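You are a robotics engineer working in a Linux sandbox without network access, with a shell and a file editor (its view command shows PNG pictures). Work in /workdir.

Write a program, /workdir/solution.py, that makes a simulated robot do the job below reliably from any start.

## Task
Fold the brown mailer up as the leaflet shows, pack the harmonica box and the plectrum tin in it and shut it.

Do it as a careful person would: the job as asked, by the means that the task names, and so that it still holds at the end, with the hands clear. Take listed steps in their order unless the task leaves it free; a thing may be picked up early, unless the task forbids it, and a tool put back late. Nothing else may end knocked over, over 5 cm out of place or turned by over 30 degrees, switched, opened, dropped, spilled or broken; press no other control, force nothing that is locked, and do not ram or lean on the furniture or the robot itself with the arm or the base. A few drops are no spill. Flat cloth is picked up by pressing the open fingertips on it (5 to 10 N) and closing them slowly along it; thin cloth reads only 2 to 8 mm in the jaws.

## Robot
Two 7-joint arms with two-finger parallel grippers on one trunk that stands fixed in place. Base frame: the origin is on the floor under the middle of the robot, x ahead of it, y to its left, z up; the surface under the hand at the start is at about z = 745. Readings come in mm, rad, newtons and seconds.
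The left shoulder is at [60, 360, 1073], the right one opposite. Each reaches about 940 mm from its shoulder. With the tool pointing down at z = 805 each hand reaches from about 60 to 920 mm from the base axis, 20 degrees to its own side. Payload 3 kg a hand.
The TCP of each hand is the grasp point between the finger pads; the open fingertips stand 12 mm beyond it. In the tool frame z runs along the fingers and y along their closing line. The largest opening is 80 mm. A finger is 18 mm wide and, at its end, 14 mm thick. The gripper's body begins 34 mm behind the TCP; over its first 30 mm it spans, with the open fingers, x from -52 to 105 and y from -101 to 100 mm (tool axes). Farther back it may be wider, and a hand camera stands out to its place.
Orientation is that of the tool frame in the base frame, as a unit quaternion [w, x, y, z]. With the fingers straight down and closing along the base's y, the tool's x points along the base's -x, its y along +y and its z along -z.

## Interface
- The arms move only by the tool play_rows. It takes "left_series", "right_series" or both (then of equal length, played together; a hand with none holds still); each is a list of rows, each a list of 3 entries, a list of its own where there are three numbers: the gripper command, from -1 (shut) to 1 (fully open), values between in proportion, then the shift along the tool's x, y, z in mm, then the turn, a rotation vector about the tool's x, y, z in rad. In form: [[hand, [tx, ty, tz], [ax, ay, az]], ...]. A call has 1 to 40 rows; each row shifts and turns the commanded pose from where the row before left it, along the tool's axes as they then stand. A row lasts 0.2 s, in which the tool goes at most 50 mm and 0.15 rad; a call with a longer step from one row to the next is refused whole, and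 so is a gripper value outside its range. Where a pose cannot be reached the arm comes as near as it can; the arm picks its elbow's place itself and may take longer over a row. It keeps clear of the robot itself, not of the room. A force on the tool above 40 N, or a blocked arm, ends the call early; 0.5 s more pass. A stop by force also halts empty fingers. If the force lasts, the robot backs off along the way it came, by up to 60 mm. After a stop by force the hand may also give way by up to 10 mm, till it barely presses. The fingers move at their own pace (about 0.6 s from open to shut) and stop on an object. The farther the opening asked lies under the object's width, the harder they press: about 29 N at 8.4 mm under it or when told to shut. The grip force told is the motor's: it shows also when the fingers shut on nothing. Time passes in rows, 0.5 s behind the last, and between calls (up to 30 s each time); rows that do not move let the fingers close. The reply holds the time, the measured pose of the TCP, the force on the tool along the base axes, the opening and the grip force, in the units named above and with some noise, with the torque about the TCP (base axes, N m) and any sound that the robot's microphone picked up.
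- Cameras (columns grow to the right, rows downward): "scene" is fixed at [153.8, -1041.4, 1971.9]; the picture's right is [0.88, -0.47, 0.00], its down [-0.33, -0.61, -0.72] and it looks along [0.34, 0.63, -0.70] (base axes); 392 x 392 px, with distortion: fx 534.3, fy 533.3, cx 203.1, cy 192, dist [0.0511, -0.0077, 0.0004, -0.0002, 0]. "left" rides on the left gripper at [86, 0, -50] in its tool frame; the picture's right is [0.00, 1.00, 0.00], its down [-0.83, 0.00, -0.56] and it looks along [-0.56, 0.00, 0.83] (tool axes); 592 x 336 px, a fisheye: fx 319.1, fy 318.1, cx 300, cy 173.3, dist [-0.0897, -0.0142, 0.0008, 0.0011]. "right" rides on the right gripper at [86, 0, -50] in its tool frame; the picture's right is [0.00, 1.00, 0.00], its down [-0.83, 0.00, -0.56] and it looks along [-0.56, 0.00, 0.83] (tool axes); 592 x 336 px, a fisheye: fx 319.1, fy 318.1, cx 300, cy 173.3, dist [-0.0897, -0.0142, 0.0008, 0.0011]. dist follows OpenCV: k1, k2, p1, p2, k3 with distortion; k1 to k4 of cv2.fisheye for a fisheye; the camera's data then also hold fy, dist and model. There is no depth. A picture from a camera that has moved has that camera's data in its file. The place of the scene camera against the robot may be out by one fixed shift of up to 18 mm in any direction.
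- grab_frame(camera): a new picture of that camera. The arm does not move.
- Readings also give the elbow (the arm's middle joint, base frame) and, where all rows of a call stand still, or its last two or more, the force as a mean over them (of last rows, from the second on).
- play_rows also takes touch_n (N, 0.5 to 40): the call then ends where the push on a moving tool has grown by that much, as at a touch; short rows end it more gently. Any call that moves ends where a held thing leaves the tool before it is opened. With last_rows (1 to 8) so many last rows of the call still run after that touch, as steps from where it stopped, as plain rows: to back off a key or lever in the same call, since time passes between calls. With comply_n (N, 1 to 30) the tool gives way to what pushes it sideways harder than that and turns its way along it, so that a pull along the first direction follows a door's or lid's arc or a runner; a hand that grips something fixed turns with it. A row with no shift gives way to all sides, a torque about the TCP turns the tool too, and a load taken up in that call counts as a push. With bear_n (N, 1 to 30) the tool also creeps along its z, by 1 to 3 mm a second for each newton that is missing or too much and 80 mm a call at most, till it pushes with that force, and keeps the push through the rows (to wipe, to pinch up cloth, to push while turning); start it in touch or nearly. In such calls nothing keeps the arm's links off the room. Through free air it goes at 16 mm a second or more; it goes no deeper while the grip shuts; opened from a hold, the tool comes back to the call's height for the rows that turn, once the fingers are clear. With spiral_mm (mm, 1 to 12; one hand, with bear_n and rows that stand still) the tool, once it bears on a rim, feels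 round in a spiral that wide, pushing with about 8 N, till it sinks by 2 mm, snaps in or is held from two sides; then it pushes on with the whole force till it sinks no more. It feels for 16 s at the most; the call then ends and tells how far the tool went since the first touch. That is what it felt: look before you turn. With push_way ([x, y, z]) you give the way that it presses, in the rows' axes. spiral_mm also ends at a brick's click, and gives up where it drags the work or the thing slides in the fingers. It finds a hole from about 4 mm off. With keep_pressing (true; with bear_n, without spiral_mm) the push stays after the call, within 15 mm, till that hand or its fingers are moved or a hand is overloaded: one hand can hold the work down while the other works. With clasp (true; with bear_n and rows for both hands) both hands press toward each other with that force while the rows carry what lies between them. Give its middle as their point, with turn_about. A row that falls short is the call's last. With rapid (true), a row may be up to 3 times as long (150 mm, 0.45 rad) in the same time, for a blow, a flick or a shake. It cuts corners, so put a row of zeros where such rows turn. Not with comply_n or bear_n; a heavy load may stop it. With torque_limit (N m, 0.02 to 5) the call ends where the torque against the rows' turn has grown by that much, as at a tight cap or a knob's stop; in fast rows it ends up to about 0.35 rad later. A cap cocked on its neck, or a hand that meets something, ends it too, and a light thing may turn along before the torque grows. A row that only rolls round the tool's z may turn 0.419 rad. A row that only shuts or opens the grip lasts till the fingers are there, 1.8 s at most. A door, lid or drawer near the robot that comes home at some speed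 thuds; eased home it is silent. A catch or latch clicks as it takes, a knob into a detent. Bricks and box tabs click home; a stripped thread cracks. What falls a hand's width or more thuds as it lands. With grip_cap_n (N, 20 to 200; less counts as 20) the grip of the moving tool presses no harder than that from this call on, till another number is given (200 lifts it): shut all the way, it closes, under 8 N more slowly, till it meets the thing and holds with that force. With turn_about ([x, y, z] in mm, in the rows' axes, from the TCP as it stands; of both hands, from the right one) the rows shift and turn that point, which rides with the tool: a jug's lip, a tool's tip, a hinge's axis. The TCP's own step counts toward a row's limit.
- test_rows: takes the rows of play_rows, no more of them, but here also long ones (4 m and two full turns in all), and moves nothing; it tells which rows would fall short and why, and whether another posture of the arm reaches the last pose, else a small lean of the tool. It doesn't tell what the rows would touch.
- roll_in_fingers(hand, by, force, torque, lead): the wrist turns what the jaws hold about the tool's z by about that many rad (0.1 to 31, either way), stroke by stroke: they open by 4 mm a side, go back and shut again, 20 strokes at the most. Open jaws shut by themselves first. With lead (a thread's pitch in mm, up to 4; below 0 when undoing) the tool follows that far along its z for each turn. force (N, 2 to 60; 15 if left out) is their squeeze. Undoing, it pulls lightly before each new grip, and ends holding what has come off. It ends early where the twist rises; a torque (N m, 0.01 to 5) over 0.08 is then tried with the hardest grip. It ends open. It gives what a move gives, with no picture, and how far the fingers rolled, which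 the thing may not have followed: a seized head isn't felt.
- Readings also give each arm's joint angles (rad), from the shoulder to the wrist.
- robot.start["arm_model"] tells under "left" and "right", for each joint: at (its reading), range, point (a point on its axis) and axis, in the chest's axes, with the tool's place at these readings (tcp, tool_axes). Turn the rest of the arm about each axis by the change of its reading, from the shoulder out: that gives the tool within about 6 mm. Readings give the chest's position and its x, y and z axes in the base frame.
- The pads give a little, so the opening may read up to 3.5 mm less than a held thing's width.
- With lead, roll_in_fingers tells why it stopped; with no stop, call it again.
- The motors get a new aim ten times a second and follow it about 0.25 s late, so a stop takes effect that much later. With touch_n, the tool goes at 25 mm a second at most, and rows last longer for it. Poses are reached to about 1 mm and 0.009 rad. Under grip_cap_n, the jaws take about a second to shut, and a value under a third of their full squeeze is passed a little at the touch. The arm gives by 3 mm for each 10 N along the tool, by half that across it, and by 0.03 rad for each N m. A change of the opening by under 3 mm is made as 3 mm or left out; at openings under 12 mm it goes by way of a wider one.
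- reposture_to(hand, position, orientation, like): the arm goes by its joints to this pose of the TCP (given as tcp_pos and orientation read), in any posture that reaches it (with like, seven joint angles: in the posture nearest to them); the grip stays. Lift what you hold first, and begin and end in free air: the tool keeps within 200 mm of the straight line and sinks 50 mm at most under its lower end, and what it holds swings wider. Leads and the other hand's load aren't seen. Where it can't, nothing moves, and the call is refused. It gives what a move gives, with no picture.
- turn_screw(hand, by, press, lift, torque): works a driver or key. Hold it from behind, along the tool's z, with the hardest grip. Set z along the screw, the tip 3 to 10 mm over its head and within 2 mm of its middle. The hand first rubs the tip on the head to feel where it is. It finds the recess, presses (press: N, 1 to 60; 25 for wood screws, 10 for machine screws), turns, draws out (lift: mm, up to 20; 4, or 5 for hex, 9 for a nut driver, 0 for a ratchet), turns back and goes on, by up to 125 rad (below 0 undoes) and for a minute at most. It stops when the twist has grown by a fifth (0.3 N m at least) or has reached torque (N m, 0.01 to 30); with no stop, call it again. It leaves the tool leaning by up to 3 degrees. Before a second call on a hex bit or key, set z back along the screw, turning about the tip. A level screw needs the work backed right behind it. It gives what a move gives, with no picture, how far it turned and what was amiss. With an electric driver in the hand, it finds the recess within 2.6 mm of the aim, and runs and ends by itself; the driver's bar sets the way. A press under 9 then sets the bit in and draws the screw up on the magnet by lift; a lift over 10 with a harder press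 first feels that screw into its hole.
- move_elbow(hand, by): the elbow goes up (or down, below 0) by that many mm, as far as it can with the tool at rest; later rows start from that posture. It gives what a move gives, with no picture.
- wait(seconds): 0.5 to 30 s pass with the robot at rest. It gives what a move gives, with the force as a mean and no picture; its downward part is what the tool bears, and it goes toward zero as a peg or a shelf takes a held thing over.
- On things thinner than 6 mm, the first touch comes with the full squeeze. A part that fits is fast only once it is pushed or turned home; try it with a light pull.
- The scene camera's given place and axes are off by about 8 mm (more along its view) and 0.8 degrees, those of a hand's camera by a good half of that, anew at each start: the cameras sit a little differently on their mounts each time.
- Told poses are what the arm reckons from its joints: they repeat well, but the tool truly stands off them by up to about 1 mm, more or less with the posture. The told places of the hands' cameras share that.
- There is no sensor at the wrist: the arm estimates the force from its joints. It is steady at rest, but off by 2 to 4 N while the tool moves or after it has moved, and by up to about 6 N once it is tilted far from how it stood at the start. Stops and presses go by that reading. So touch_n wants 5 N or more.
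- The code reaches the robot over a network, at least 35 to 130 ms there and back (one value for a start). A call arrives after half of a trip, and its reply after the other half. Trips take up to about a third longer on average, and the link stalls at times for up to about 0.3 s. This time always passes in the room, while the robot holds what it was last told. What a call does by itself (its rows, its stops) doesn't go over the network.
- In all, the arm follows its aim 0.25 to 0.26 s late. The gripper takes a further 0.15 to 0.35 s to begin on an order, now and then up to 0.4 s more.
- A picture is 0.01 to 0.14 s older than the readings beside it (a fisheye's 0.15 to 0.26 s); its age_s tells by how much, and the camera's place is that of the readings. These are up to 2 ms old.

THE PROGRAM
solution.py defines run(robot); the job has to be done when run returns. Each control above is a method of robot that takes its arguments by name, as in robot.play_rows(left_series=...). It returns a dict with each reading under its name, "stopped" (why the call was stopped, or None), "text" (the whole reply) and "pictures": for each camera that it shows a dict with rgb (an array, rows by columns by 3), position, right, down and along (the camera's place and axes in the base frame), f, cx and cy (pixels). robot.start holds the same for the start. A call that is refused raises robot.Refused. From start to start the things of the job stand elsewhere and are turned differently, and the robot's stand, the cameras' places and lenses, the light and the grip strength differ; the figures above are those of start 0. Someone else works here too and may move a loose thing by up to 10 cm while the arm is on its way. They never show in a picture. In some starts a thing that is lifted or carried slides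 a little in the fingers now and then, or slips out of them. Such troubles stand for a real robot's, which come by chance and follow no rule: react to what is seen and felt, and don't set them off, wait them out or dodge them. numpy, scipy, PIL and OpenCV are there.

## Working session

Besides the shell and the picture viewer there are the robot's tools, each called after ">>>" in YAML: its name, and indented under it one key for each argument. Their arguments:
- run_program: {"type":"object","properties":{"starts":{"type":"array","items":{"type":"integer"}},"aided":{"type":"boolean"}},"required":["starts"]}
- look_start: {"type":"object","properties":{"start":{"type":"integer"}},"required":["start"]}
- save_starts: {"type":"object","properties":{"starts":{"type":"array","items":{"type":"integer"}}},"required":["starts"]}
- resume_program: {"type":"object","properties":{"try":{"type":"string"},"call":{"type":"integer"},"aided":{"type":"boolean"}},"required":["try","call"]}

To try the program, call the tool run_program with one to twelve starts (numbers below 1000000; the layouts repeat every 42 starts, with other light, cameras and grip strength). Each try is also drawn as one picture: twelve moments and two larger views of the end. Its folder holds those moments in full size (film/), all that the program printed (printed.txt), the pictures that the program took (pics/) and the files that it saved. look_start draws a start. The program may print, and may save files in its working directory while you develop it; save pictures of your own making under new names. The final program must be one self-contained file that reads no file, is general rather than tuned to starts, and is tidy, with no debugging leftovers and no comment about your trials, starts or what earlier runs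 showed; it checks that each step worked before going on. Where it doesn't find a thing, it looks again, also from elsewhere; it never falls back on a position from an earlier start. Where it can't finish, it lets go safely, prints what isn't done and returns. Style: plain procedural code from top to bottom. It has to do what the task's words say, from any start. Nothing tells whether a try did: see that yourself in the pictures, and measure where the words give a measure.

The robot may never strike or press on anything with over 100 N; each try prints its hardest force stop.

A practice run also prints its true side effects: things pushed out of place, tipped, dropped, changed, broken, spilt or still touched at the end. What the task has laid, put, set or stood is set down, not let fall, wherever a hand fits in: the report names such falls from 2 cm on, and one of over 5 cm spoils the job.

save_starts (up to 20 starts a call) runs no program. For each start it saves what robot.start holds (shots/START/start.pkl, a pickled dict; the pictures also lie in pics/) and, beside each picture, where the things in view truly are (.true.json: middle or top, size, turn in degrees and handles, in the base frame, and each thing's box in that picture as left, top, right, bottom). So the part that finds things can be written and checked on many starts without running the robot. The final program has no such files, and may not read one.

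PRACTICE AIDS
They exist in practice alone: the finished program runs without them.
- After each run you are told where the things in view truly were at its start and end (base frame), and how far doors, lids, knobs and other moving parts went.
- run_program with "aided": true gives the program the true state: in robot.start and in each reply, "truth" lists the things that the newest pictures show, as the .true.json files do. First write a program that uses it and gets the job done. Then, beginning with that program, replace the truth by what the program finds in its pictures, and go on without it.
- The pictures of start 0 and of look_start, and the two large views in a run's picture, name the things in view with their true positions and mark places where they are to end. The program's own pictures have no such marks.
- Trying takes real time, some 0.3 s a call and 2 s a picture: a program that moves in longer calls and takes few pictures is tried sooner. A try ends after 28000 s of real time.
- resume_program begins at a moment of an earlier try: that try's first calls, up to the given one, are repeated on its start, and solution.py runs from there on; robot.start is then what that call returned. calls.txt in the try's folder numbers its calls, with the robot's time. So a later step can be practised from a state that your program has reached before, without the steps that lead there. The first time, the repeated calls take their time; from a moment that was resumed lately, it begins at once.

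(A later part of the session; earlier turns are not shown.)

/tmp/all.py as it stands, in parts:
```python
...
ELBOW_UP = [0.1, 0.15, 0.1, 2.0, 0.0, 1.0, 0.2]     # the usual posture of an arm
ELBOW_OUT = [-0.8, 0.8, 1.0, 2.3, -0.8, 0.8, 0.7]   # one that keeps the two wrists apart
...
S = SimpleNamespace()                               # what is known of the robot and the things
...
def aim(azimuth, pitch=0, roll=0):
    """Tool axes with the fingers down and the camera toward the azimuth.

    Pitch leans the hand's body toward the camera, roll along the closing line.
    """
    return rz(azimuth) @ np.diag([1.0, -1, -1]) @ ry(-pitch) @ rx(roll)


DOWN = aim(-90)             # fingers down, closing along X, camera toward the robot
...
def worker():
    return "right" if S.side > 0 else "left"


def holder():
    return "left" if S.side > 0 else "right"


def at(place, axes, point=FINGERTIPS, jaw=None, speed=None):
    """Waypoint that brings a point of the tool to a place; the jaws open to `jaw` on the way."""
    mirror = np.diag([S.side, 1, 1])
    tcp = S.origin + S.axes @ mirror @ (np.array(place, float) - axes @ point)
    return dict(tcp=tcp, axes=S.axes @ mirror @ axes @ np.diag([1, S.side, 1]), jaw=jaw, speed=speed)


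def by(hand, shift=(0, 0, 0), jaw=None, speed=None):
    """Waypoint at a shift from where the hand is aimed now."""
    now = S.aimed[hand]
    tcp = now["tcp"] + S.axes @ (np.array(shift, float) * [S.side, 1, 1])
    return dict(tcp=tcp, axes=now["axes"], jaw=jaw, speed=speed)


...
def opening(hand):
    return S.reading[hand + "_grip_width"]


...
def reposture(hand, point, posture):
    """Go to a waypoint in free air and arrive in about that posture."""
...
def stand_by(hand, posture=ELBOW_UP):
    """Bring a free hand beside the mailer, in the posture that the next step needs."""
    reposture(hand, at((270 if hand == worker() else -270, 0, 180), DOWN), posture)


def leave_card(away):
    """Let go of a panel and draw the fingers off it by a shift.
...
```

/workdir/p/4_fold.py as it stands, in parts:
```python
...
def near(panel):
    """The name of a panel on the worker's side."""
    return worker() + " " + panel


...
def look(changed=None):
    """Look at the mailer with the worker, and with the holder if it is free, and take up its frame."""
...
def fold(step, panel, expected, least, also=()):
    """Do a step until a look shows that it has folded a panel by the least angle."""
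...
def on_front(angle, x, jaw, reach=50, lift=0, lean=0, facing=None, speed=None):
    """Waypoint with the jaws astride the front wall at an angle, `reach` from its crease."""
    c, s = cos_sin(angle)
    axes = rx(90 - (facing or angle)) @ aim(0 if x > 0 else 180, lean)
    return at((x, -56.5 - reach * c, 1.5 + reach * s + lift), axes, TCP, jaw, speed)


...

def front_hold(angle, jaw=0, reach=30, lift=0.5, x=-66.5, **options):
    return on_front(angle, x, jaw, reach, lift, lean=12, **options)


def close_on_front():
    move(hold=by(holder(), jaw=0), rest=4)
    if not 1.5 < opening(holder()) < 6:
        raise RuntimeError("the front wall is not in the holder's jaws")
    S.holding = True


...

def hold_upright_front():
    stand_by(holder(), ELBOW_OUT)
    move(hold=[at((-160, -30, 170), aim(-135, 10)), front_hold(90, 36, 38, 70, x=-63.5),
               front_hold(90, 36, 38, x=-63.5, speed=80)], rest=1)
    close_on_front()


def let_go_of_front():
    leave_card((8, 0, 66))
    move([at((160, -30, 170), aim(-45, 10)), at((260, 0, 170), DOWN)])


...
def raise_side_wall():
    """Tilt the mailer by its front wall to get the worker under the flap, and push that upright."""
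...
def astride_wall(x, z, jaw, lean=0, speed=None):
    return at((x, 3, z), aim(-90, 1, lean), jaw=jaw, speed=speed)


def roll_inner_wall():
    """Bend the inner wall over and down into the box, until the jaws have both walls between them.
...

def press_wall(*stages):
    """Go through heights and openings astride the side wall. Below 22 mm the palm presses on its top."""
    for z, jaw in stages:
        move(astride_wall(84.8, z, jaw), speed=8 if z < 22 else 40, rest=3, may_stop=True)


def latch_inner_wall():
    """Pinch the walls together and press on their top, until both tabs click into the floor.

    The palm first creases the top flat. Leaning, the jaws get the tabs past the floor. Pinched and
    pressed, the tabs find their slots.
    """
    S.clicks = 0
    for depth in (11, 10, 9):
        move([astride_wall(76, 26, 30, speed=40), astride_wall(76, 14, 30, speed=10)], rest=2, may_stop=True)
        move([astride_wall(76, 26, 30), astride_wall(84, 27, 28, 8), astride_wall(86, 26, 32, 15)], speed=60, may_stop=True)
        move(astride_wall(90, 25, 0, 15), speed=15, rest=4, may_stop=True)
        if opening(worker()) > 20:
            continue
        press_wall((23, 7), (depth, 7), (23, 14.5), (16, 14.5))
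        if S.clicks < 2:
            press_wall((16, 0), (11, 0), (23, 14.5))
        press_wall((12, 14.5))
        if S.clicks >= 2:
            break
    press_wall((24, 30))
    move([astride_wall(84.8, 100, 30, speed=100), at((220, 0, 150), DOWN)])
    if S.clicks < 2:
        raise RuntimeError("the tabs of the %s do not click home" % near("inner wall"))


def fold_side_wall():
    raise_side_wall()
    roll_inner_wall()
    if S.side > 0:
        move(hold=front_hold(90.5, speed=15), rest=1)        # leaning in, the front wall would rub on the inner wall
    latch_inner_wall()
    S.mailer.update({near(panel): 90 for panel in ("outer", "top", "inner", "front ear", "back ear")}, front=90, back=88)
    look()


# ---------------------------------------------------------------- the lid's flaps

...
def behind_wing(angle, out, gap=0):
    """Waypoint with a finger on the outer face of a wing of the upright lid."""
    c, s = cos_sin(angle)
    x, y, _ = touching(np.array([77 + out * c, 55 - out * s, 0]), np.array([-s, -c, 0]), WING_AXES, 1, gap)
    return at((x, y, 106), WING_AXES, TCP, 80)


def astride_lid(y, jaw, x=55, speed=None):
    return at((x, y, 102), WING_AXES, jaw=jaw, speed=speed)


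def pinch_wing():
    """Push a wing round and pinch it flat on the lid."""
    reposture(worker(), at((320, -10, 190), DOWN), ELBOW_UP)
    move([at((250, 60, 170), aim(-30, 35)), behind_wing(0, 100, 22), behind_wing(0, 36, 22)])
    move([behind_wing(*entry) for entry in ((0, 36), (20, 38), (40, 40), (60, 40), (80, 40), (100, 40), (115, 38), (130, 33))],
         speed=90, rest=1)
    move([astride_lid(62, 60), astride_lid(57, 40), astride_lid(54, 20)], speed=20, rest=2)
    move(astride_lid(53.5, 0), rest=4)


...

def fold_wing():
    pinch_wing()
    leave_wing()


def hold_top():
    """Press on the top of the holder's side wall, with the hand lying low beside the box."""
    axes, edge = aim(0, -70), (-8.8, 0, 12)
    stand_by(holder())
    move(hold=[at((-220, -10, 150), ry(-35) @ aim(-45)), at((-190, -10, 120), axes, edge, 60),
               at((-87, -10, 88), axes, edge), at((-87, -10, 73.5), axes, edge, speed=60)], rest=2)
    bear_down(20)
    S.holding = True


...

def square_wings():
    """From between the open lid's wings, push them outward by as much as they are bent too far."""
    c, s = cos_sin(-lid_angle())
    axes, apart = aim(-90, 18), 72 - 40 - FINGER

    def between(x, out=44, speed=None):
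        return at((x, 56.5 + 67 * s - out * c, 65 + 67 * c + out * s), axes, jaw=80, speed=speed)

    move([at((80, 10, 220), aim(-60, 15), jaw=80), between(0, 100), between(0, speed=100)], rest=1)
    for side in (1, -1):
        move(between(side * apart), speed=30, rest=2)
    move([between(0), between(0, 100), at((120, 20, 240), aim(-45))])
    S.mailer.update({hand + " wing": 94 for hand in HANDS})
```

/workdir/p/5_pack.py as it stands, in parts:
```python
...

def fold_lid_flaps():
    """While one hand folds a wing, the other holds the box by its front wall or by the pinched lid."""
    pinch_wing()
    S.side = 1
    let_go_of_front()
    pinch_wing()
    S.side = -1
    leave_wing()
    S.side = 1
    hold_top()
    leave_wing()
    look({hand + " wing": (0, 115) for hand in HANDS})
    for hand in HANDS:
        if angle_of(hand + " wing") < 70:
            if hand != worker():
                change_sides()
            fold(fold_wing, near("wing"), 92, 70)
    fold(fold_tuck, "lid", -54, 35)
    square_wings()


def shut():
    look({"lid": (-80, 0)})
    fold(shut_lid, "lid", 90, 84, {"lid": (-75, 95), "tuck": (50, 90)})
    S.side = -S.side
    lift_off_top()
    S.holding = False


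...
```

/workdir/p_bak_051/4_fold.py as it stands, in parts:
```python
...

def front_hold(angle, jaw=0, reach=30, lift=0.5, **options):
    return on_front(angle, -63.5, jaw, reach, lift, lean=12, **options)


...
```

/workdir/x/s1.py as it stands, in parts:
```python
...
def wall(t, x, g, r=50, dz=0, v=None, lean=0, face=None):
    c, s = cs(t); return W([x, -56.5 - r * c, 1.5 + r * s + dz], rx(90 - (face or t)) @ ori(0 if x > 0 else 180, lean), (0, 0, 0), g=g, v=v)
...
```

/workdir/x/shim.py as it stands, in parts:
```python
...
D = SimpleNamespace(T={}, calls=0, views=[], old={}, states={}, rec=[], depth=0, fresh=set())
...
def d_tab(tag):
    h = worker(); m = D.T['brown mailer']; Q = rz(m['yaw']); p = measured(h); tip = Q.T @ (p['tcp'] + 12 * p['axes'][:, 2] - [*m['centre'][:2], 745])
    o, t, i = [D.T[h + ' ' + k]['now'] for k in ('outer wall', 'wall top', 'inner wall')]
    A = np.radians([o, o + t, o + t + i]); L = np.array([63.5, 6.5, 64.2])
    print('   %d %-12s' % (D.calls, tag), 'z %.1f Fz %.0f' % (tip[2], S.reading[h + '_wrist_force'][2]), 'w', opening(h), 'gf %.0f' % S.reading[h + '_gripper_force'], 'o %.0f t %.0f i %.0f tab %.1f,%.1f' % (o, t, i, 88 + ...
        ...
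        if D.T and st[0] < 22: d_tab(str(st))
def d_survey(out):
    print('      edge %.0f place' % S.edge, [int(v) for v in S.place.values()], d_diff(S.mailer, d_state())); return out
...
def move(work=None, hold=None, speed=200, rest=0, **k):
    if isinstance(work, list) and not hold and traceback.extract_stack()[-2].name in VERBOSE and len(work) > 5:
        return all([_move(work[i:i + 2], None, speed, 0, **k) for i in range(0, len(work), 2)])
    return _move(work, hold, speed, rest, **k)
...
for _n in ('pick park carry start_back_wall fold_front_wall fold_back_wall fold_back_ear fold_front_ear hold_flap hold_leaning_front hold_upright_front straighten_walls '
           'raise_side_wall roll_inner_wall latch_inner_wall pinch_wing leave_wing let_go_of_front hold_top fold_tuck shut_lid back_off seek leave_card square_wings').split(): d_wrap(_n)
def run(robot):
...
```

```bash
cd /workdir && cp -r p p_061 && python3 - <<'EOF'
import re
s=open('p/4_fold.py').read()
a=s.index('def press_wall'); b=s.index('# ---------------------------------------------------------------- the lid\'s flaps')
s=s[:a]+'''def press_wall(*stages):
    """Go through heights, openings and leans astride the side wall. Below 22 mm the palm presses on its top."""
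    for z, jaw, lean in stages:
        move(astride_wall(84.8 + 0.21 * lean, z, jaw, lean), speed=8 if z < 22 else 40, rest=3, may_stop=True)


def flatten_top(start, end, jaw):
    """Press on the side wall's top with the palm and stroke it inward."""
    move([astride_wall(start, 26, jaw, speed=40), astride_wall(start, 15, jaw), astride_wall(end, 13, jaw)],
         speed=10, rest=2, may_stop=True)
    move(astride_wall(end + 1, 26, jaw), speed=30, may_stop=True)


def latch_inner_wall():
    """Pinch the walls together and press on their top, until both tabs click into the floor.

    Leaning, the jaws get the tabs past the floor. Pinched, pressed and rocked, the tabs find their slots.
    """
    S.clicks = 0
    for depth in (12.5, 11, 9.5):
        flatten_top(80, 74, 34)
        move([astride_wall(84, 27, 28, 8), astride_wall(86, 26, 32, 15)], speed=60, may_stop=True)
        move(astride_wall(90, 25, 0, 15), speed=15, rest=4, may_stop=True)
        if opening(worker()) > 20:
            continue
        press_wall((23, 7, 0), (17, 7, 0), (depth, 7, 9), (depth, 7, 0), (23, 14.5, 0))
        if S.clicks < 2:
            press_wall((16, 14.5, 0), (16, 0, 0), (11, 0, 0), (23, 14.5, 0))
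        if S.clicks >= 2:
            flatten_top(85.5, 82.5, 22)
            break
    press_wall((24, 30, 0))
    move([astride_wall(84.8, 100, 30, speed=100), at((220, 0, 150), DOWN)])
    if S.clicks < 2:
        raise RuntimeError("the tabs of the %s do not click home" % near("inner wall"))


def fold_side_wall():
    raise_side_wall()
    roll_inner_wall()
    latch_inner_wall()
    S.mailer.update({near(panel): 90 for panel in ("outer", "top", "inner", "front ear", "back ear")}, front=90, back=88)
    look()


'''+s[b:]
s=s[:s.index('def square_wings')].rstrip()+'\n\n\n'
s=s.replace('''def front_hold(angle, jaw=0, reach=30, lift=0.5, x=-66.5, **options):
    return on_front(angle, x, jaw, reach, lift, lean=12, **options)
''','''def front_hold(angle, jaw=0, reach=30, lift=0.5, **options):
    return on_front(angle, -66.5, jaw, reach, lift, lean=12, **options)
''')
s=s.replace('''def hold_upright_front():
    stand_by(holder(), ELBOW_OUT)
    move(hold=[at((-160, -30, 170), aim(-135, 10)), front_hold(90, 36, 38, 70, x=-63.5),
               front_hold(90, 36, 38, x=-63.5, speed=80)], rest=1)
    close_on_front()


def let_go_of_front():
    leave_card((8, 0, 66))
    move([at((160, -30, 170), aim(-45, 10)), at((260, 0, 170), DOWN)])
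''','''def hold_upright_front(x, lean):
    stand_by(holder(), ELBOW_OUT)
    move(hold=[at((-160, -40, 180), aim(-135, 10)), on_front(90, x, 36, 38, 125, lean), on_front(90, x, 36, 38, 70, lean),
               on_front(90, x, 36, 38, 0.5, lean, speed=80)], rest=1)
    close_on_front()


def let_go_of_front():
    leave_card((8, 0, 66))
    move([by(worker(), (8, 0, 60)), at((160, -40, 180), aim(-45, 10)), at((260, 0, 170), DOWN)])
''')
a=s.index('def pinch_wing'); b=s.index('def hold_top')
s=s[:a]+'''def fold_wing():
    """Push a wing round and pinch it briefly flat on the lid; it springs back to a right angle."""
    reposture(worker(), at((320, -10, 190), DOWN), ELBOW_UP)
    move([at((250, 60, 170), aim(-30, 35)), behind_wing(0, 100, 22), behind_wing(0, 36, 22)])
    move([behind_wing(*entry) for entry in ((0, 36), (20, 38), (40, 40), (60, 40), (80, 40), (100, 40), (115, 38), (130, 33))],
         speed=90, rest=1)
    move([astride_lid(62, 60), astride_lid(57, 40), astride_lid(54, 20)], speed=20, rest=2)
    move(astride_lid(53.5, 0), rest=4)
    move(astride_lid(53.5, 60), rest=3)
    move([astride_lid(60, 80, 110, 80), astride_lid(40, 80, 200)])


'''+s[b:]
open('p/4_fold.py','w').write(s)
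s=open('p/5_pack.py').read()
s=s.replace("    hold_upright_front()\n","    hold_upright_front(-63.5, 12)\n")
a=s.index('def fold_lid_flaps'); b=s.index('def shut():')
s=s[:a]+'''def fold_lid_flaps():
    fold(fold_wing, "left wing", 92, 70)
    S.side, S.holding = 1, False
    let_go_of_front()
    hold_upright_front(-25, 0)                      # near the middle, the hand keeps clear of the folded wing
    fold(fold_wing, "right wing", 92, 70)
    S.side = -1
    hold_top()
    let_go_of_front()
    look()
    fold(fold_tuck, "lid", -54, 35)


'''+s[b:]
open('p/5_pack.py','w').write(s)
s=open('x/shim.py').read()
s=s.replace('pinch_wing leave_wing','fold_wing').replace(' square_wings','')
s=s.replace("def d_survey(","_flatten_top = flatten_top\ndef flatten_top(*a):\n    _flatten_top(*a)\n    if D.T: d_tab('flat')\ndef d_survey(")
open('x/shim.py','w').write(s)
EOF
grep -n "pinch_wing\|leave_wing\|square_wings" -r p/*.py dry.py; cat dry.py; cat p/3_layout.py
```

```text
"""dry.py [layout ...] | place=x,y : kinematic dry run of the final program with stand-in vision"""
import sys,os,glob,traceback; sys.path.insert(0,'/workdir'); os.chdir('/tmp')
from kin import *
import geo
def segd(a,b,c,d):
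    t=np.linspace(0,1,6)[:,None]; return np.linalg.norm((a+t*(b-a))[:,None]-(c+t*(d-c))[None],axis=-1).min()
class Fake:
    class Refused(Exception): pass
    def __init__(s):
        s.q={h:MD[h][0].copy() for h in MD}; s.P={h:fk(h,s.q[h])[:2] for h in MD}; s.g={h:80 for h in MD}; s.t=0; s.w={}; s.start=s.rep()
    def rep(s):
        r=dict(time_s=s.t,heard='click, click',stopped=None,text='')
        for h in MD:
            q=Rot.from_matrix(s.P[h][1]).as_quat(); r.update({h+'_tcp_pos':s.P[h][0],h+'_orientation':np.roll(q,1),h+'_wrist_force':[0,0,0],h+'_grip_width':max(3*(h!=ns['worker']() or not any(f.name=='leave_card' for f in traceback.extract_stack())) if hasattr(ns['S'],'side') else 3,s.g[h])})
        return r
    def reposture_to(s,hand,position,orientation,like):
        s.P[hand]=(A(position),Rot.from_quat(np.roll(orientation,-1)).as_matrix()); s.q[hand]=ik(hand,*s.P[hand],A(like))[0]; return s.rep()
    def play_rows(s,**k):
        rows={h:k[h+'_series'] for h in MD if h+'_series' in k}; s.t+=.6
        st=[f for f in traceback.extract_stack()[:-2] if f.filename=='prog' and f.name not in ('move','play','move_hand')]; where='%s%s:%d'%(st[-1].name,'-'*(ns['S'].side<0),st[-1].lineno)
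        def rec(kind,v,lim,x=''):
            if v<lim and v<s.w.get((where,kind),(1e9,))[0]: s.w[where,kind]=(v,x,i)
        for i in range(len(next(iter(rows.values())))):
            s.t+=.2
            for h in rows:
                g,d,a=rows[h][i]; assert np.linalg.norm(d)<=50 and np.linalg.norm(a)<=.15 and abs(g)<=1,where
                p,R=s.P[h]; s.P[h]=(p+R@A(d),R@Rot.from_rotvec(a).as_matrix()); s.g[h]=round(40*g+40)
                s.q[h],e=ik(h,*s.P[h],s.q[h],10); rg=MD[h][1]; m=np.minimum(s.q[h]-rg[:,0],rg[:,1]-s.q[h])
                rec(h[0]+'j',m.min(),.08,m.argmin()+1); rec('err',-e,-4,h[0])
            pts={h:fk(h,s.q[h])[2] for h in MD}
            rec('wrists',np.linalg.norm(pts['left'][5]-pts['right'][5]),250); rec('armz',min(pts[h][5][2] for h in MD)-745,130)
            if np.linalg.norm(s.P['left'][0]-s.P['right'][0])<260: rec('hands',geo.handgap(*[(*s.P[h],s.g[h]) for h in MD]),6)
        return s.rep()
src=''.join(open(f).read() for f in sorted(glob.glob('/workdir/p/[0-9]_*.py'))); open('/tmp/all.py','w').write(src)
L=pickle.load(open('/workdir/layouts.pkl','rb'))
for arg in sys.argv[1:]:
    ns={}; exec(compile(src,'prog','exec'),ns); S=ns['S']; n,*opt=arg.split(','); n,*xy=n.split(':'); T=L[int(n)]; G=ns['GRID']
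    g=lambda k:dict(x=T[k]['centre'][0],y=T[k]['centre'][1],yaw=T[k]['yaw'])
    edge,left=pickle.load(open('/workdir/tables.pkl','rb'))[int(n)]
    def survey():
        S.mailer=g('brown mailer'); S.items={k:g(k) for k in ns['SIZES']}; S.edge=edge; S.top=(G[...,0]>edge)&(G[...,1]<left)
        lf=T.get('leaflet'); lf=dict(x=lf['centre'][0],y=lf['centre'][1],yaw=lf['yaw']) if lf and 'centre' in lf else dict(x=edge+562,y=left-320,yaw=-90)
        S.clutter=ns['cover']([ns['placed'](lf,ns['rectangle'](-210,210,-97,97))])|S.top&(G[...,1]<left-765)
        S.place=dict(x=max(456,np.clip(480,edge+90,edge+170)),y=np.clip(0,left-380,left-300),yaw=-90); S.place.update(zip('xy',map(float,xy))); S.edge=min(edge,S.place['x']-90) if xy else edge; print('##',arg,edge,left,list(S.place.values()))
    def push(start,end,c,f=ns['push_blank']): f(start,end,c); S.mailer=dict(end); print('  push',np.round(list(end.values())),c)
    def park(name,spot,f=ns['park']): print('  park',name,spot); f(name,spot)
    ns.update(push_blank=push,park=park,shoot=lambda h:None,update_items=lambda v:None,find_blank=lambda v:S.mailer,track=lambda v,c:True,find_item=lambda n,v,z=0:dict(S.items[n]),has_item=lambda n:True,
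              bear_down=lambda f:ns['move'](hold=ns['by'](ns['holder'](),(0,0,-7))),look_inside=lambda n,c=[0]:(ns['move'](ns['at']((45,0,200),ns['aim'](0,-12),jaw=80)),c.append(0),(0,30*(len(c)>2),0))[-1])
    ns['STEPS']=((survey,''),(ns['lay_out'],'')) if opt else ((survey,''),)+ns['STEPS'][1:]
    rb=Fake(); ns['run'](rb); print('  %.0fs'%rb.t,'; '.join('%s %s%s=%.2f@%d'%(w,k,x,v,i) for (w,k),(v,x,i) in rb.w.items()))
# ---------------------------------------------------------------- the table and what lies on it

# Where the hands and the blank pass low over the table during the work (X, X, Y, Y).
WORK_ZONES = ((-335, 335, -150, 130), (-375, 375, -45, 45), (-150, 150, 0, 295), (0, 235, 0, 260))
OVERHANG = 78               # the floor's middle lies this far from the table's edge when the front wall overhangs
NEAREST = 460               # nearer to the robot, the arms are too cramped to fold
SHOULDER = (60, 360)
REACH = 790                 # from the shoulder, with the fingers down
EDGE_BLUR = 3               # by this much the table's colour ends short of its edge
CORNER = (137.5, 58)        # the corner between an ear and a side wall


def cover(polygons):
    """The cells of the grid under convex polygons, given by points in the base frame."""
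    mask = np.zeros(GRID.shape[:2], np.uint8)
    for points in polygons:
        cells = (np.reshape(points, (-1, np.shape(points)[-1]))[:, :2] - GRID[0, 0]) / CELL
        cv2.fillConvexPoly(mask, cv2.convexHull(np.round(cells[:, ::-1]).astype(np.int32)), 1)
    return mask > 0


def placed(state, points):
    """Points of a thing's own frame in the base frame."""
    return np.array(points, float) @ rz(state["yaw"])[:2, :2].T + [state["x"], state["y"]]


def zones(state):
    return cover(placed(state, rectangle(*zone)) for zone in WORK_ZONES)


def footprint(name):
    return cover(faces_of(name, S.mailer if name == "mailer" else S.items[name]))


def shoot_both(place, axes):
    point = at(place, axes, jaw=80)
    move(point, mirrored(point), rest=2)
    for hand in HANDS:
        settle(hand)
    return [shoot(hand) for hand in HANDS]


def update_items(views):
    for name in SIZES:
        state = find_item(name, views)
        if state:
            S.items[name] = state


def survey():
    """Find the blank and the items, map the table, and choose the place to work at."""
    views = []
    for x, y in ((500, 0), (560, 130), (560, -130)):
        set_frame(x, y, -90)
        views += shoot_both((170, -70, 370), aim(-100, -6)) + shoot_both((230, 60, 300), aim(5))
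        blank = find_blank(views)
        if blank:
            S.mailer = calibrate(views, blank)
            green = plan_view(views, "table", 0)
            S.top = cover([GRID[green & blobs(shrink(green | footprint("mailer"), 1))[0]]])
            update_items(views)
            if len(S.items) == len(SIZES):
                break
    else:
        raise RuntimeError("the mailer, the tin or the harmonica box is not to be seen")
    strip = np.stack(np.meshgrid(np.arange(200, 600), np.arange(-250, 251, 10), indexing="ij"), -1)
    on_table = plan_view(views[2:4], "table", 0, strip)
    S.edge = np.percentile(strip[on_table.argmax(0), 0, 0][on_table.any(0)], 30) - EDGE_BLUR
    loose = grow(footprint("mailer"), 3) | grow(footprint(TIN) | footprint(HARMONICA), 9)
    S.clutter = grow(shrink(shrink(S.top, 2) & ~green & ~loose, 1), 1)

    def drawback(place):
        off_table = cover([placed(place, rectangle(-300, 300, 0, 130))]) & ~S.top
        return ((grow(zones(place), 2) & S.clutter).sum() + off_table.sum() / 5
                + abs(place["y"]) / 20 + abs(place["x"] - 480) / 20)

    S.place = min((dict(x=max(S.edge + depth, NEAREST), y=y, yaw=-90)
                   for depth in range(90, 171, 10) for y in range(-120, 121, 10)), key=drawback)


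def look_at_blank():
    """Look at the flat blank and the items with both hands."""
    for x, y, height in ((S.mailer["x"], S.mailer["y"], 300), (520, 0, 380)):
        set_frame(np.clip(x, 440, 600), np.clip(y, -120, 120), -90)
        point = at((190, -30, height), aim(-30))
        reposture(worker(), point, ELBOW_UP)
        reposture(holder(), mirrored(point), ELBOW_UP)
        views = shoot_both((190, -30, height), aim(-30))
        update_items(views)
        blank = find_blank(views)
        if blank:
            S.mailer = blank
            return
    raise RuntimeError("the flat mailer is not to be seen")


# ---------------------------------------------------------------- picking up and setting down

def side_of(state):
    return 1 if state["y"] < S.place["y"] else -1


def in_reach(state, side):
    return np.hypot(state["x"] - SHOULDER[0], state["y"] + side * SHOULDER[1]) < REACH


def cramped(name):
    """Whether the item lies too far away for an upright hand, or too near a big thing."""
    item = S.items[name]
    body = cover([placed(item, rectangle(-29, 29, -101, 101))])
    return not in_reach(item, side_of(item)) or (body & grow(shrink(S.clutter, 10), 10)).any()


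def over_item(state, height, lean=0, **options):
    """Waypoint above an item with the jaws across it. A leaning hand takes it by its near end."""
    azimuth = wrap((state["yaw"] - S.yaw) * S.side + 80, 180) - 80
    x, y = local(state["x"], state["y"]) + 1.5 * lean * np.array(cos_sin(azimuth))
    return at((x, y, height), aim(azimuth, lean), **options)


def has_item(name):
    return 15 < opening(worker()) < SIZES[name][1] + 8


def seek(name):
    """Look for an item from high above with the worker, at one place after another."""
    for x, y in ((260, 40), (200, 180), (150, -60)):
        move(at((x, y, 330), aim(-50), jaw=80), rest=2)
        state = find_item(name, [shoot(worker())])
        if state:
            return state
    raise RuntimeError("the %s is not to be seen" % name)


def pick(name, height, lean=0):
    """Take an item with the worker's fingertips at a height, after a last look from right above it."""
    hand = worker()
    for _ in range(6):
        was = S.items[name]
        move(over_item(was, 130, lean, jaw=80), rest=2)
        settle(hand)
        state = S.items[name] = find_item(name, [shoot(hand)]) or seek(name)
        if np.hypot(state["x"] - was["x"], state["y"] - was["y"]) > 20:
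            continue
        move([over_item(state, 90, lean), over_item(state, 36, lean)], rest=1)
        if move(over_item(state, height, lean), speed=25, touch_n=8, may_stop=True):
            move(by(hand, jaw=0), rest=6, may_stop=True)
            if has_item(name):
                S.carried = name
                return
        move(by(hand, jaw=80), rest=3)
        move(by(hand, (0, 0, 90)))
    raise RuntimeError("the %s cannot be picked up" % name)


def carry(path, speed=150):
    """Move the carried item. Returns whether it is still in the hand."""
    arrived = move(path, speed=speed, rest=1, may_stop=True)
    if not arrived:
        move(by(worker()), rest=4, may_stop=True)
    if has_item(S.carried):
        return arrived or move(path[-1], speed=speed, rest=1)
    S.carried = None
    move(by(worker(), (0, 0, 60), jaw=80))
    return False


def release(gap):
    move(by(worker(), jaw=min(80, opening(worker()) + gap)), rest=4)
    S.carried = None


def put_down():
    """Set down whatever is carried, right where the hand is."""
    if S.carried:
        move(by(worker(), (0, 0, TABLE + 19 - measured(worker())["tcp"][2])), speed=25, touch_n=6, may_stop=True)
        release(6)


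def parking_spot(name, avoid, side):
    """The free spot on one side of the work place that lies nearest to the item, or None."""
    length, width, _ = SIZES[name]
    item = S.items[name]
    taken = avoid | ~grow(S.top, 2) | footprint("mailer") | grow(footprint(TIN if name == HARMONICA else HARMONICA), 8)
    own = np.ones((int(width + 24) // CELL | 1, int(length + 24) // CELL | 1), np.uint8)
    hand = np.ones((170 // CELL | 1, 80 // CELL | 1), np.uint8)
    free = (cv2.dilate(taken.astype(np.uint8), own) | cv2.dilate(S.clutter.astype(np.uint8), own)
            | cv2.dilate(S.clutter.astype(np.uint8), hand)) == 0
    ahead, aside = np.moveaxis(GRID - [S.place["x"], S.place["y"]], -1, 0)
    free &= (ahead < 300) & (-side * aside > 200) & (-side * aside < 340)
    distance = np.linalg.norm(GRID - [item["x"], item["y"]], axis=2) + ahead
    return dict(zip("xy", GRID[free][distance[free].argmin()]), yaw=-90) if free.any() else None


def park(name, spot):
    """Carry an item low over the table to a spot and set it down there."""
    lean = 15 if cramped(name) else 0
    pick(name, 9, lean)
    if carry([by(worker(), (0, -2 * lean, 36)), over_item(spot, 45, lean), over_item(spot, 22, lean)]):
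        move(over_item(spot, 8, lean), speed=20, touch_n=6, may_stop=True)
        release(25)
        S.items[name] = spot
        move(by(worker(), (0, 0, 100)))


# ---------------------------------------------------------------- laying the blank straight

def between(start, end, part):
    return dict(x=start["x"] + part * (end["x"] - start["x"]), y=start["y"] + part * (end["y"] - start["y"]),
                yaw=start["yaw"] + part * wrap(end["yaw"] - start["yaw"]))


def swept(start, end):
    """The cells that the blank and the pushing fingers pass over."""
    states = [between(start, end, part) for part in np.linspace(0, 1, 9)]
    fingers = rectangle(-175, 175, -85, 85)
    return cover([*(placed(state, fingers) for state in states),
                  *(polygon for state in states for polygon in faces_of("mailer", state)[::2])])


def stroke_toward(start, goal):
    """As much of the way to the goal as two fingers in corners of the blank can push it at once.

    Returns the end state and, for the right and the left wall, whether the finger stands behind it
    (+1) or before it (-1).
    """
    turn = np.clip(wrap(goal["yaw"] - start["yaw"]), -50, 50)
    in_line = (24 - np.sign(turn) * start["yaw"]) % 180     # after this turn the arms would cross
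    if in_line > 10:
        turn = np.clip(turn, -in_line - 6, in_line + 6)
    axes = rz(start["yaw"] + turn / 2)[:2, :2]
    shift = axes.T @ [goal["x"] - start["x"], goal["y"] - start["y"]]
    swing = 150 * np.radians(abs(turn))
    if abs(turn) > 15 or abs(shift[1]) < swing and abs(shift[0]) < 1.3 * abs(turn):
        shift *= min(1, 1.3 * abs(turn) / (np.linalg.norm(shift) + 1e-9))
        corners = (-1, 1) if turn > 0 else (1, -1)
    elif shift[1] > abs(shift[0]):
        shift, corners = np.array([np.clip(shift[0], -shift[1] / 2, shift[1] / 2), max(shift[1], swing)]), (-1, -1)
    else:
        shift, corners = np.array([shift[0], min(shift[1], -swing)]), (1, 1)
    x, y = axes @ shift
    return dict(x=start["x"] + x, y=start["y"] + y, yaw=start["yaw"] + turn), corners


def plan_strokes(state):
    """The strokes that take the blank to the table's edge, with its front wall toward the robot."""
    goal = dict(S.place, x=S.edge + OVERHANG)
    turning = dict(S.place, x=S.edge + 165, y=np.clip(S.place["y"], -60, 60))
    strokes = []
    while len(strokes) < 8:
        turn = abs(wrap(goal["yaw"] - state["yaw"]))
        if turn < 2.5 and abs(state["x"] - goal["x"]) < 4 and abs(state["y"] - goal["y"]) < 15:
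            break
        end, corners = stroke_toward(state, turning if turn > 15 else goal)
        far = np.hypot(state["x"] - turning["x"], state["y"] - turning["y"]) > 25
        if turn > 15 and far and (grow(swept(state, end), 2) & S.clutter).any():
            end, corners = stroke_toward(state, dict(turning, yaw=state["yaw"]))
        strokes.append((state, end, corners))
        state = end
    return strokes


def push_blank(start, end, corners):
    """Set a shut hand on the table in each of two corners of the blank and push it along."""
    middle = between(start, end, 0.5)
    walls = sorted((1, -1), key=lambda wall: placed(middle, (wall * 150, corners[wall < 0] * 67))[1])
    axes = aim(180 - 90 * round(middle["yaw"] / 90))
    aside, along = CORNER + abs(axes @ (8.8, FINGER, 0))[:2]

    def fingers(state, gap, heights, speed=None):
        set_frame(state["x"], state["y"], state["yaw"])
        return [at((wall * (aside + max(gap - 1, 0)), corners[wall < 0] * (along + gap), height),
                   axes, jaw=0, speed=speed) for wall, height in zip(walls, heights)]

    def apart(state):
        """Raised hands, on their own sides of the table and not too near the shoulders."""
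        right, left = fingers(state, 8, (70, 70))
        spread = np.array([0, max(0, 300 - left["tcp"][1] + right["tcp"][1]) / 2, 0])
        return [dict(point, tcp=np.maximum(point["tcp"] + shift, [390, -np.inf, 0]))
                for point, shift in ((right, -spread), (left, spread))]

    def go(*pairs, **options):
        move([pair[0] for pair in pairs], [pair[1] for pair in pairs], **options)

    go(apart(start), fingers(start, 8, (35, 35)), fingers(start, 8, (7, 7), 80), rest=1)
    go(fingers(start, 8, (-1.5, -1.5), 6), rest=1, may_stop=True)
    heights = [max(measured(hand)["tcp"][2] - FINGERTIPS[2] - TABLE, -0.7) + 0.7 for hand in (worker(), holder())]
    if max(heights) < 2.5:
        parts = np.linspace(0, 1, 2 + int(abs(end["yaw"] - start["yaw"]) / 6))
        go(fingers(start, 8, heights, 20), fingers(start, 1, heights, 30),
           *[fingers(between(start, end, part), 0, heights, 70) for part in parts],
           fingers(end, 0.1, heights, 0.5), fingers(end, 7, (3, 3), 40))
        start = end
    go(fingers(start, 8, (40, 40)), apart(start))


def clear_the_way(strokes):
    """Set an item aside that lies where the work needs room. Returns whether there was one."""
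    needed = zones(S.place if strokes else dict(S.place, y=S.mailer["y"]))
    passed = [swept(start, end) for start, end, _ in strokes]
    ever, next_up = np.any([needed, *passed], 0), [*passed, needed][0]
    for name in SIZES:
        own = side_of(S.items[name])
        sides = (own, -own) if in_reach(S.items[name], -own) else (own,)
        for avoid, side in ((avoid, side) for avoid in (ever, next_up) for side in sides):
            in_the_way = (footprint(name) & avoid).any() or avoid is ever and cramped(name)
            spot = parking_spot(name, avoid, side) if in_the_way else None
            if spot:
                S.side = side
                move(hold=at((-430, -60, 300), aim(-150)))
                park(name, spot)
                stand_by(worker())
                return True
    return False


def lay_out():
    """Clear the items out of the way and push the blank to the table's edge."""
    for attempt in range(16):
        strokes = plan_strokes(S.mailer)
        try:
            if attempt < 10 and clear_the_way(strokes):
                S.side = 1
            elif strokes:
                push_blank(*strokes[0])
            else:
                set_frame(S.mailer["x"], S.mailer["y"], S.mailer["yaw"])
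                return
        except RuntimeError as trouble:
            print("Trouble while laying out: %s" % trouble)
            put_down()
            S.side = 1
            for hand in HANDS:
                move_hand(hand, by(hand, (0, 0, max(0, TABLE + 120 - S.aimed[hand]["tcp"][2]))), speed=80, may_stop=True)
        look_at_blank()
    raise RuntimeError("the blank cannot be laid straight")
```

```bash
cd /workdir && time python3 dry.py 1 19 20 25 33 2>&1 | cut -c1-900
```

```text
## 1 330 375 [np.int64(480), np.int64(0), -90]
  park plectrum tin {'x': np.int64(648), 'y': np.int64(-288), 'yaw': -90}
  push [408.  -0. -90.] (1, 1)
The mailer is folded, packed and shut.
  486s roll_inner_wall:1204 hands=5.53@11; roll_inner_wall:1207 hands=5.35@0; flatten_top:1220 hands=5.50@10; flatten_top:1222 hands=5.99@1; latch_inner_wall:1233 hands=4.44@1; latch_inner_wall:1234 hands=5.55@0; press_wall:1215 hands=5.36@12
## 19 430.0 375.0 [np.float64(520.0), np.float64(0.0), -90]
  park plectrum tin {'x': np.int64(688), 'y': np.int64(-288), 'yaw': -90}
  push [595.   0. -90.] (-1, 1)
  push [508.   0. -90.] (1, 1)
The mailer is folded, packed and shut.
  495s roll_inner_wall:1204 hands=5.53@11; roll_inner_wall:1207 hands=5.35@0; flatten_top:1220 hands=5.50@10; flatten_top:1222 hands=5.99@1; latch_inner_wall:1233 hands=4.44@1; latch_inner_wall:1234 hands=5.55@0; press_wall:1215 hands=5.36@12
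## 20 380.0 425.0 [np.float64(480.0), np.float64(45.0), -90]
  push [521.  52. -90.] (1, -1)
  push [458.  45. -90.] (1, 1)
The mailer is folded, packed and shut.
  476s roll_inner_wall:1204 hands=5.53@11; roll_inner_wall:1207 hands=5.35@0; flatten_top:1220 hands=5.50@10; flatten_top:1222 hands=5.99@1; latch_inner_wall:1233 hands=4.44@1; latch_inner_wall:1234 hands=5.55@0; press_wall:1215 hands=5.36@12
## 25 380.0 425.0 [np.float64(480.0), np.float64(45.0), -90]
  park plectrum tin {'x': np.int64(648), 'y': np.int64(-252), 'yaw': -90}
  push [545.  45. -90.] (-1, 1)
  push [458.  45. -90.] (1, 1)
The mailer is folded, packed and shut.
  497s roll_inner_wall:1204 hands=5.53@11; roll_inner_wall:1207 hands=5.35@0; flatten_top:1220 hands=5.50@10; flatten_top:1222 hands=5.99@1; latch_inner_wall:1233 hands=4.44@1; latch_inner_wall:1234 hands=5.55@0; press_wall:1215 hands=5.36@12
## 33 380.0 375.0 [np.float64(480.0), np.float64(0.0), -90]
  park plectrum tin {'x': np.int64(648), 'y': np.int64(-296), 'yaw': -90}
  push [532.  -3. -90.] (-1, 1)
  push [458.   0. -90.] (1, 1)
The mailer is folded, packed and shut.
  494s roll_inner_wall:1204 hands=5.53@11; roll_inner_wall:1207 hands=5.35@0; flatten_top:1220 hands=5.50@10; flatten_top:1222 hands=5.99@1; latch_inner_wall:1233 hands=4.44@1; latch_inner_wall:1234 hands=5.55@0; press_wall:1215 hands=5.36@12
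real	1m45.641s
user	1m43.910s
sys	0m0.269s
```

```bash
cd /workdir && ./mk
```

```text
(no output)
```

>>> run_program:
  starts: [461,423,432,433,439,440,441,442,443,444,445,446]
  aided: true

```text
start 461: the program ran to its end; ended at 660 s after 282 calls; force stops 4, the hardest at 47 N; side effects: none; picture: runs/062_start461/film.png
truly, at the start (base frame, mm): brown mailer middle [454.0, -134.0, 746.0], turned -98.0 degrees; harmonica box middle [606.0, 133.0, 756.0], turned 47.0 degrees; brown mailer inside top [458.0, -134.0, 748.0], turned -98.0 degrees; plectrum tin middle [629.0, -355.0, 754.0], turned 94.0 degrees; brown mailer left inner wall middle [481.0, 54.0, 746.0], turned to 0.0 degrees (shut 90.0, open 0.0); brown mailer left wall top middle [476.0, 20.0, 746.0], turned to 0.0 degrees (shut 90.0, open 0.0); brown mailer left outer wall middle [471.0, -15.0, 746.0], turned to -0.0 degrees (shut 90.0, open 0.0); brown mailer right inner wall middle [428.0, -321.0, 746.0], turned to 0.0 degrees (shut 90.0, open 0.0); brown mailer left back ear middle [555.0, -37.0, 746.0], turned to 0.0 degrees (shut 90.0, open 0.0); brown mailer left front ear middle [384.0, -13.0, 746.0], turned to -0.0 degrees (shut 90.0, open 0.0); brown mailer right wall top middle [433.0, -287.0, 746.0], turned to 0.0 degrees (shut 90.0, open 0.0); brown mailer right outer wall middle [437.0, -252.0, 746.0], turned to -0.0 degrees (shut 90.0, open 0.0); brown mailer right back ear middle [525.0, -255.0, 746.0], turned to 0.0 degrees (shut 90.0, open 0.0); brown mailer right front ear middle [353.0, -230.0, 746.0], turned to -0.0 degrees (shut 90.0, open 0.0); brown mailer left lid wing middle [641.0, -59.0, 746.0], turned to 0.0 degrees (shut 90.0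, open 0.0); reel nut middle [390.0, -505.0, 752.0], turned -90.0 degrees
truly, at the end (base frame, mm): brown mailer middle [488.0, -19.0, 746.0], turned -89.0 degrees; harmonica box middle [466.0, -19.0, 759.0], turned -89.0 degrees; plectrum tin middle [515.0, -21.0, 757.0], turned 91.0 degrees; brown mailer right wall top middle [489.0, -104.0, 810.0], turned to 88.4 degrees (shut 90.0, open 0.0); brown mailer right lid wing middle [488.0, -94.0, 832.0], turned to 93.8 degrees (shut 90.0, open 0.0); brown mailer right outer wall middle [489.0, -107.0, 778.0], turned to 89.6 degrees (shut 90.0, open 0.0); brown mailer front wall middle [432.0, -19.0, 778.0], turned to 90.7 degrees (shut 90.0, open 0.0); brown mailer tuck flap middle [437.0, -19.0, 883.0], turned to 50.1 degrees (shut 90.0, open 0.0); brown mailer lid middle [504.0, -19.0, 848.0], turned to 44.5 degrees (shut 90.0, open 0.0); brown mailer back wall middle [544.0, -18.0, 778.0], turned to 91.2 degrees (shut 90.0, open 0.0); brown mailer left lid wing middle [487.0, 56.0, 832.0], turned to 93.9 degrees (shut 90.0, open 0.0); brown mailer left wall top middle [487.0, 66.0, 810.0], turned to 88.7 degrees (shut 90.0, open 0.0); brown mailer left front ear middle [456.0, 66.0, 776.0], turned to 89.5 degrees (shut 90.0, open 0.0); brown mailer left inner wall middle [487.0, 62.0, 779.0], turned to 90.7 degrees (shut 90.0, open 0.0); brown mailer left outer wall middle [487.0, 70.0, 778.0], turned to 89.6 degrees (shut 90.0, open 0.0); leaflet middle [863.0, -80.0, 878.0], turned -91.0 degrees
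truly, parts that move: brown mailer left inner wall turns from 90 (shut) to 0 (open) degrees: 0 at the start, -0.4 to 107 on the way, 90.7 at the end; brown mailer left wall top turns from 90 (shut) to 0 (open) degrees: 0 at the start, -0.6 to 99.4 on the way, 88.7 at the end; brown mailer left outer wall turns from 90 (shut) to 0 (open) degrees: -0 at the start, -2.5 to 90.5 on the way, 89.6 at the end; brown mailer right inner wall turns from 90 (shut) to 0 (open) degrees: 0 at the start, -0.6 to 111.5 on the way, 91 at the end; brown mailer left back ear turns from 90 (shut) to 0 (open) degrees: 0 at the start, -0.8 to 170.2 on the way, 89.5 at the end; brown mailer left front ear turns from 90 (shut) to 0 (open) degrees: -0 at the start, -0 to 154.8 on the way, 89.5 at the end; brown mailer right wall top turns from 90 (shut) to 0 (open) degrees: 0 at the start, -0.8 to 90.9 on the way, 88.4 at the end; brown mailer right outer wall turns from 90 (shut) to 0 (open) degrees: -0 at the start, -2.3 to 90.5 on the way, 89.6 at the end

start 423: the program ran to its end; ended at 382 s after 164 calls; force stops 2, the hardest at 51 N; side effects: band mailer front is still touched; band mailer right roll is still touched; picture: runs/062_start423/film.png
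truly, at the start (base frame, mm): brown mailer middle [449.0, 72.0, 746.0], turned -65.0 degrees; harmonica box middle [575.0, 368.0, 756.0], turned -69.0 degrees; brown mailer inside top [453.0, 74.0, 748.0], turned -65.0 degrees; plectrum tin middle [693.0, -99.0, 754.0], turned -31.0 degrees; brown mailer left lid wing middle [564.0, 238.0, 746.0], turned to 0.0 degrees (shut 90.0, open 0.0); brown mailer left back ear middle [481.0, 209.0, 746.0], turned to 0.0 degrees (shut 90.0, open 0.0); brown mailer left inner wall middle [368.0, 243.0, 746.0], turned to 0.0 degrees (shut 90.0, open 0.0); brown mailer left wall top middle [383.0, 212.0, 746.0], turned to 0.0 degrees (shut 90.0, open 0.0); brown mailer left outer wall middle [398.0, 181.0, 746.0], turned to -0.0 degrees (shut 90.0, open 0.0); brown mailer lid middle [607.0, 147.0, 746.0], turned to -0.0 degrees (shut 90.0, open 0.0); brown mailer right inner wall middle [530.0, -99.0, 746.0], turned to 0.0 degrees (shut 90.0, open 0.0); brown mailer back wall middle [529.0, 110.0, 746.0], turned to -0.0 degrees (shut 90.0, open 0.0); brown mailer tuck flap middle [682.0, 182.0, 746.0], turned to -0.0 degrees (shut 90.0, open 0.0); brown mailer right wall top middle [515.0, -68.0, 746.0], turned to 0.0 degrees (shut 90.0, open 0.0); brown mailer right outer wall middle [500.0, -36.0, 746.0], turned to -0.0 degrees (shut 90.0, open 0.0); brown mailer left front ear middle [324.0, 135.0, 746.0], turned to -0.0 degrees (shut 90.0, open 0.0)
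truly, at the end (base frame, mm): brown mailer middle [465.0, 119.0, 747.0], turned -89.0 degrees; harmonica box middle [624.0, 367.0, 756.0], turned -90.0 degrees; brown mailer inside top [468.0, 119.0, 748.0], turned -89.0 degrees; plectrum tin middle [632.0, -184.0, 754.0], turned 89.0 degrees; brown mailer left front ear middle [432.0, 209.0, 777.0], turned to 78.2 degrees (shut 90.0, open 0.0); brown mailer right front ear middle [435.0, 34.0, 776.0], turned to 89.6 degrees (shut 90.0, open 0.0); brown mailer right wall top middle [465.0, 34.0, 810.0], turned to 83.3 degrees (shut 90.0, open 0.0); brown mailer front wall middle [409.0, 119.0, 778.0], turned to 91.2 degrees (shut 90.0, open 0.0); brown mailer right inner wall middle [465.0, 38.0, 779.0], turned to 96.0 degrees (shut 90.0, open 0.0); brown mailer right outer wall middle [465.0, 31.0, 778.0], turned to 90.0 degrees (shut 90.0, open 0.0); brown mailer left outer wall middle [463.0, 239.0, 748.0], turned to 0.6 degrees (shut 90.0, open 0.0); brown mailer left back ear middle [495.0, 205.0, 777.0], turned to 87.8 degrees (shut 90.0, open 0.0); brown mailer right back ear middle [497.0, 34.0, 776.0], turned to 89.6 degrees (shut 90.0, open 0.0); brown mailer left wall top middle [463.0, 274.0, 748.0], turned to -0.1 degrees (shut 90.0, open 0.0); brown mailer right lid wing middle [520.0, 19.0, 865.0], turned to 0.0 degrees (shut 90.0, open 0.0); brown mailer back wall middle [521.0, 120.0, 778.0], turned to 90.6 degrees (shut 90.0, open 0.0)
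truly, parts that move: brown mailer left lid wing turns from 90 (shut) to 0 (open) degrees: 0 at the start, 0 to 0 on the way, 0 at the end; brown mailer left back ear turns from 90 (shut) to 0 (open) degrees: 0 at the start, -0.8 to 171 on the way, 87.8 at the end; brown mailer left inner wall turns from 90 (shut) to 0 (open) degrees: 0 at the start, 0 to 1.2 on the way, 0.1 at the end; brown mailer left wall top turns from 90 (shut) to 0 (open) degrees: 0 at the start, -0.1 to 0.7 on the way, -0.1 at the end; brown mailer left outer wall turns from 90 (shut) to 0 (open) degrees: -0 at the start, -1.9 to 14.6 on the way, 0.6 at the end; brown mailer lid turns from 90 (shut) to 0 (open) degrees: -0 at the start, -3 to 10.1 on the way, 1 at the end; brown mailer right inner wall turns from 90 (shut) to 0 (open) degrees: 0 at the start, -0.9 to 112.4 on the way, 96 at the end; brown mailer back wall turns from 90 (shut) to 0 (open) degrees: -0 at the start, -4.3 to 134.9 on the way, 90.6 at the end

start 432: the program ran to its end; ended at 646 s after 270 calls; force stops 0; side effects: none; picture: runs/062_start432/film.png
truly, at the start (base frame, mm): brown mailer middle [510.0, 62.0, 746.0], turned -74.0 degrees; harmonica box middle [712.0, 370.0, 756.0], turned -117.0 degrees; brown mailer inside top [514.0, 64.0, 748.0], turned -74.0 degrees; plectrum tin middle [675.0, -204.0, 754.0], turned 63.0 degrees; brown mailer left inner wall middle [458.0, 244.0, 746.0], turned to 0.0 degrees (shut 90.0, open 0.0); brown mailer left wall top middle [468.0, 211.0, 746.0], turned to 0.0 degrees (shut 90.0, open 0.0); brown mailer left back ear middle [563.0, 192.0, 746.0], turned to 0.0 degrees (shut 90.0, open 0.0); brown mailer left outer wall middle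 [477.0, 178.0, 746.0], turned to -0.0 degrees (shut 90.0, open 0.0); brown mailer left lid wing middle [651.0, 207.0, 746.0], turned to 0.0 degrees (shut 90.0, open 0.0); brown mailer right inner wall middle [562.0, -119.0, 746.0], turned to 0.0 degrees (shut 90.0, open 0.0); brown mailer right wall top middle [553.0, -86.0, 746.0], turned to 0.0 degrees (shut 90.0, open 0.0); brown mailer right back ear middle [624.0, -20.0, 746.0], turned to 0.0 degrees (shut 90.0, open 0.0); brown mailer left front ear middle [397.0, 144.0, 746.0], turned to -0.0 degrees (shut 90.0, open 0.0); brown mailer right outer wall middle [543.0, -53.0, 746.0], turned to -0.0 degrees (shut 90.0, open 0.0); brown mailer right lid wing middle [706.0, 14.0, 746.0], turned to 0.0 degrees (shut 90.0, open 0.0); brown mailer back wall middle [595.0, 87.0, 746.0], turned to -0.0 degrees (shut 90.0, open 0.0)
truly, at the end (base frame, mm): brown mailer right wall top middle [478.0, -31.0, 809.0], turned to 90.5 degrees (shut 90.0, open 0.0); brown mailer left wall top middle [475.0, 139.0, 810.0], turned to 89.9 degrees (shut 90.0, open 0.0); brown mailer right outer wall middle [478.0, -34.0, 778.0], turned to 89.6 degrees (shut 90.0, open 0.0); reel nut middle [490.0, -355.0, 752.0], turned -90.0 degrees; brown mailer right inner wall middle [478.0, -27.0, 778.0], turned to 88.9 degrees (shut 90.0, open 0.0); brown mailer right lid wing middle [478.0, -21.0, 786.0], turned to 94.1 degrees (shut 90.0, open 0.0); brown mailer left lid wing middle [475.0, 130.0, 786.0], turned to 93.3 degrees (shut 90.0, open 0.0); brown mailer left outer wall middle [475.0, 143.0, 778.0], turned to 89.6 degrees (shut 90.0, open 0.0); brown mailer left inner wall middle [475.0, 135.0, 779.0], turned to 89.4 degrees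 (shut 90.0, open 0.0); reel table middle [565.0, -370.0, 752.0], turned -90.0 degrees; brown mailer lid middle [477.0, 54.0, 809.0], turned to 89.2 degrees (shut 90.0, open 0.0); playback head middle [440.0, -435.0, 765.0], turned -90.0 degrees; brown mailer tuck flap middle [423.0, 53.0, 781.0], turned to 90.5 degrees (shut 90.0, open 0.0); brown mailer front wall middle [420.0, 53.0, 778.0], turned to 89.2 degrees (shut 90.0, open 0.0); roller cap middle [510.0, -450.0, 751.0], turned -90.0 degrees; brown mailer back wall middle [532.0, 55.0, 778.0], turned to 91.1 degrees (shut 90.0, open 0.0)
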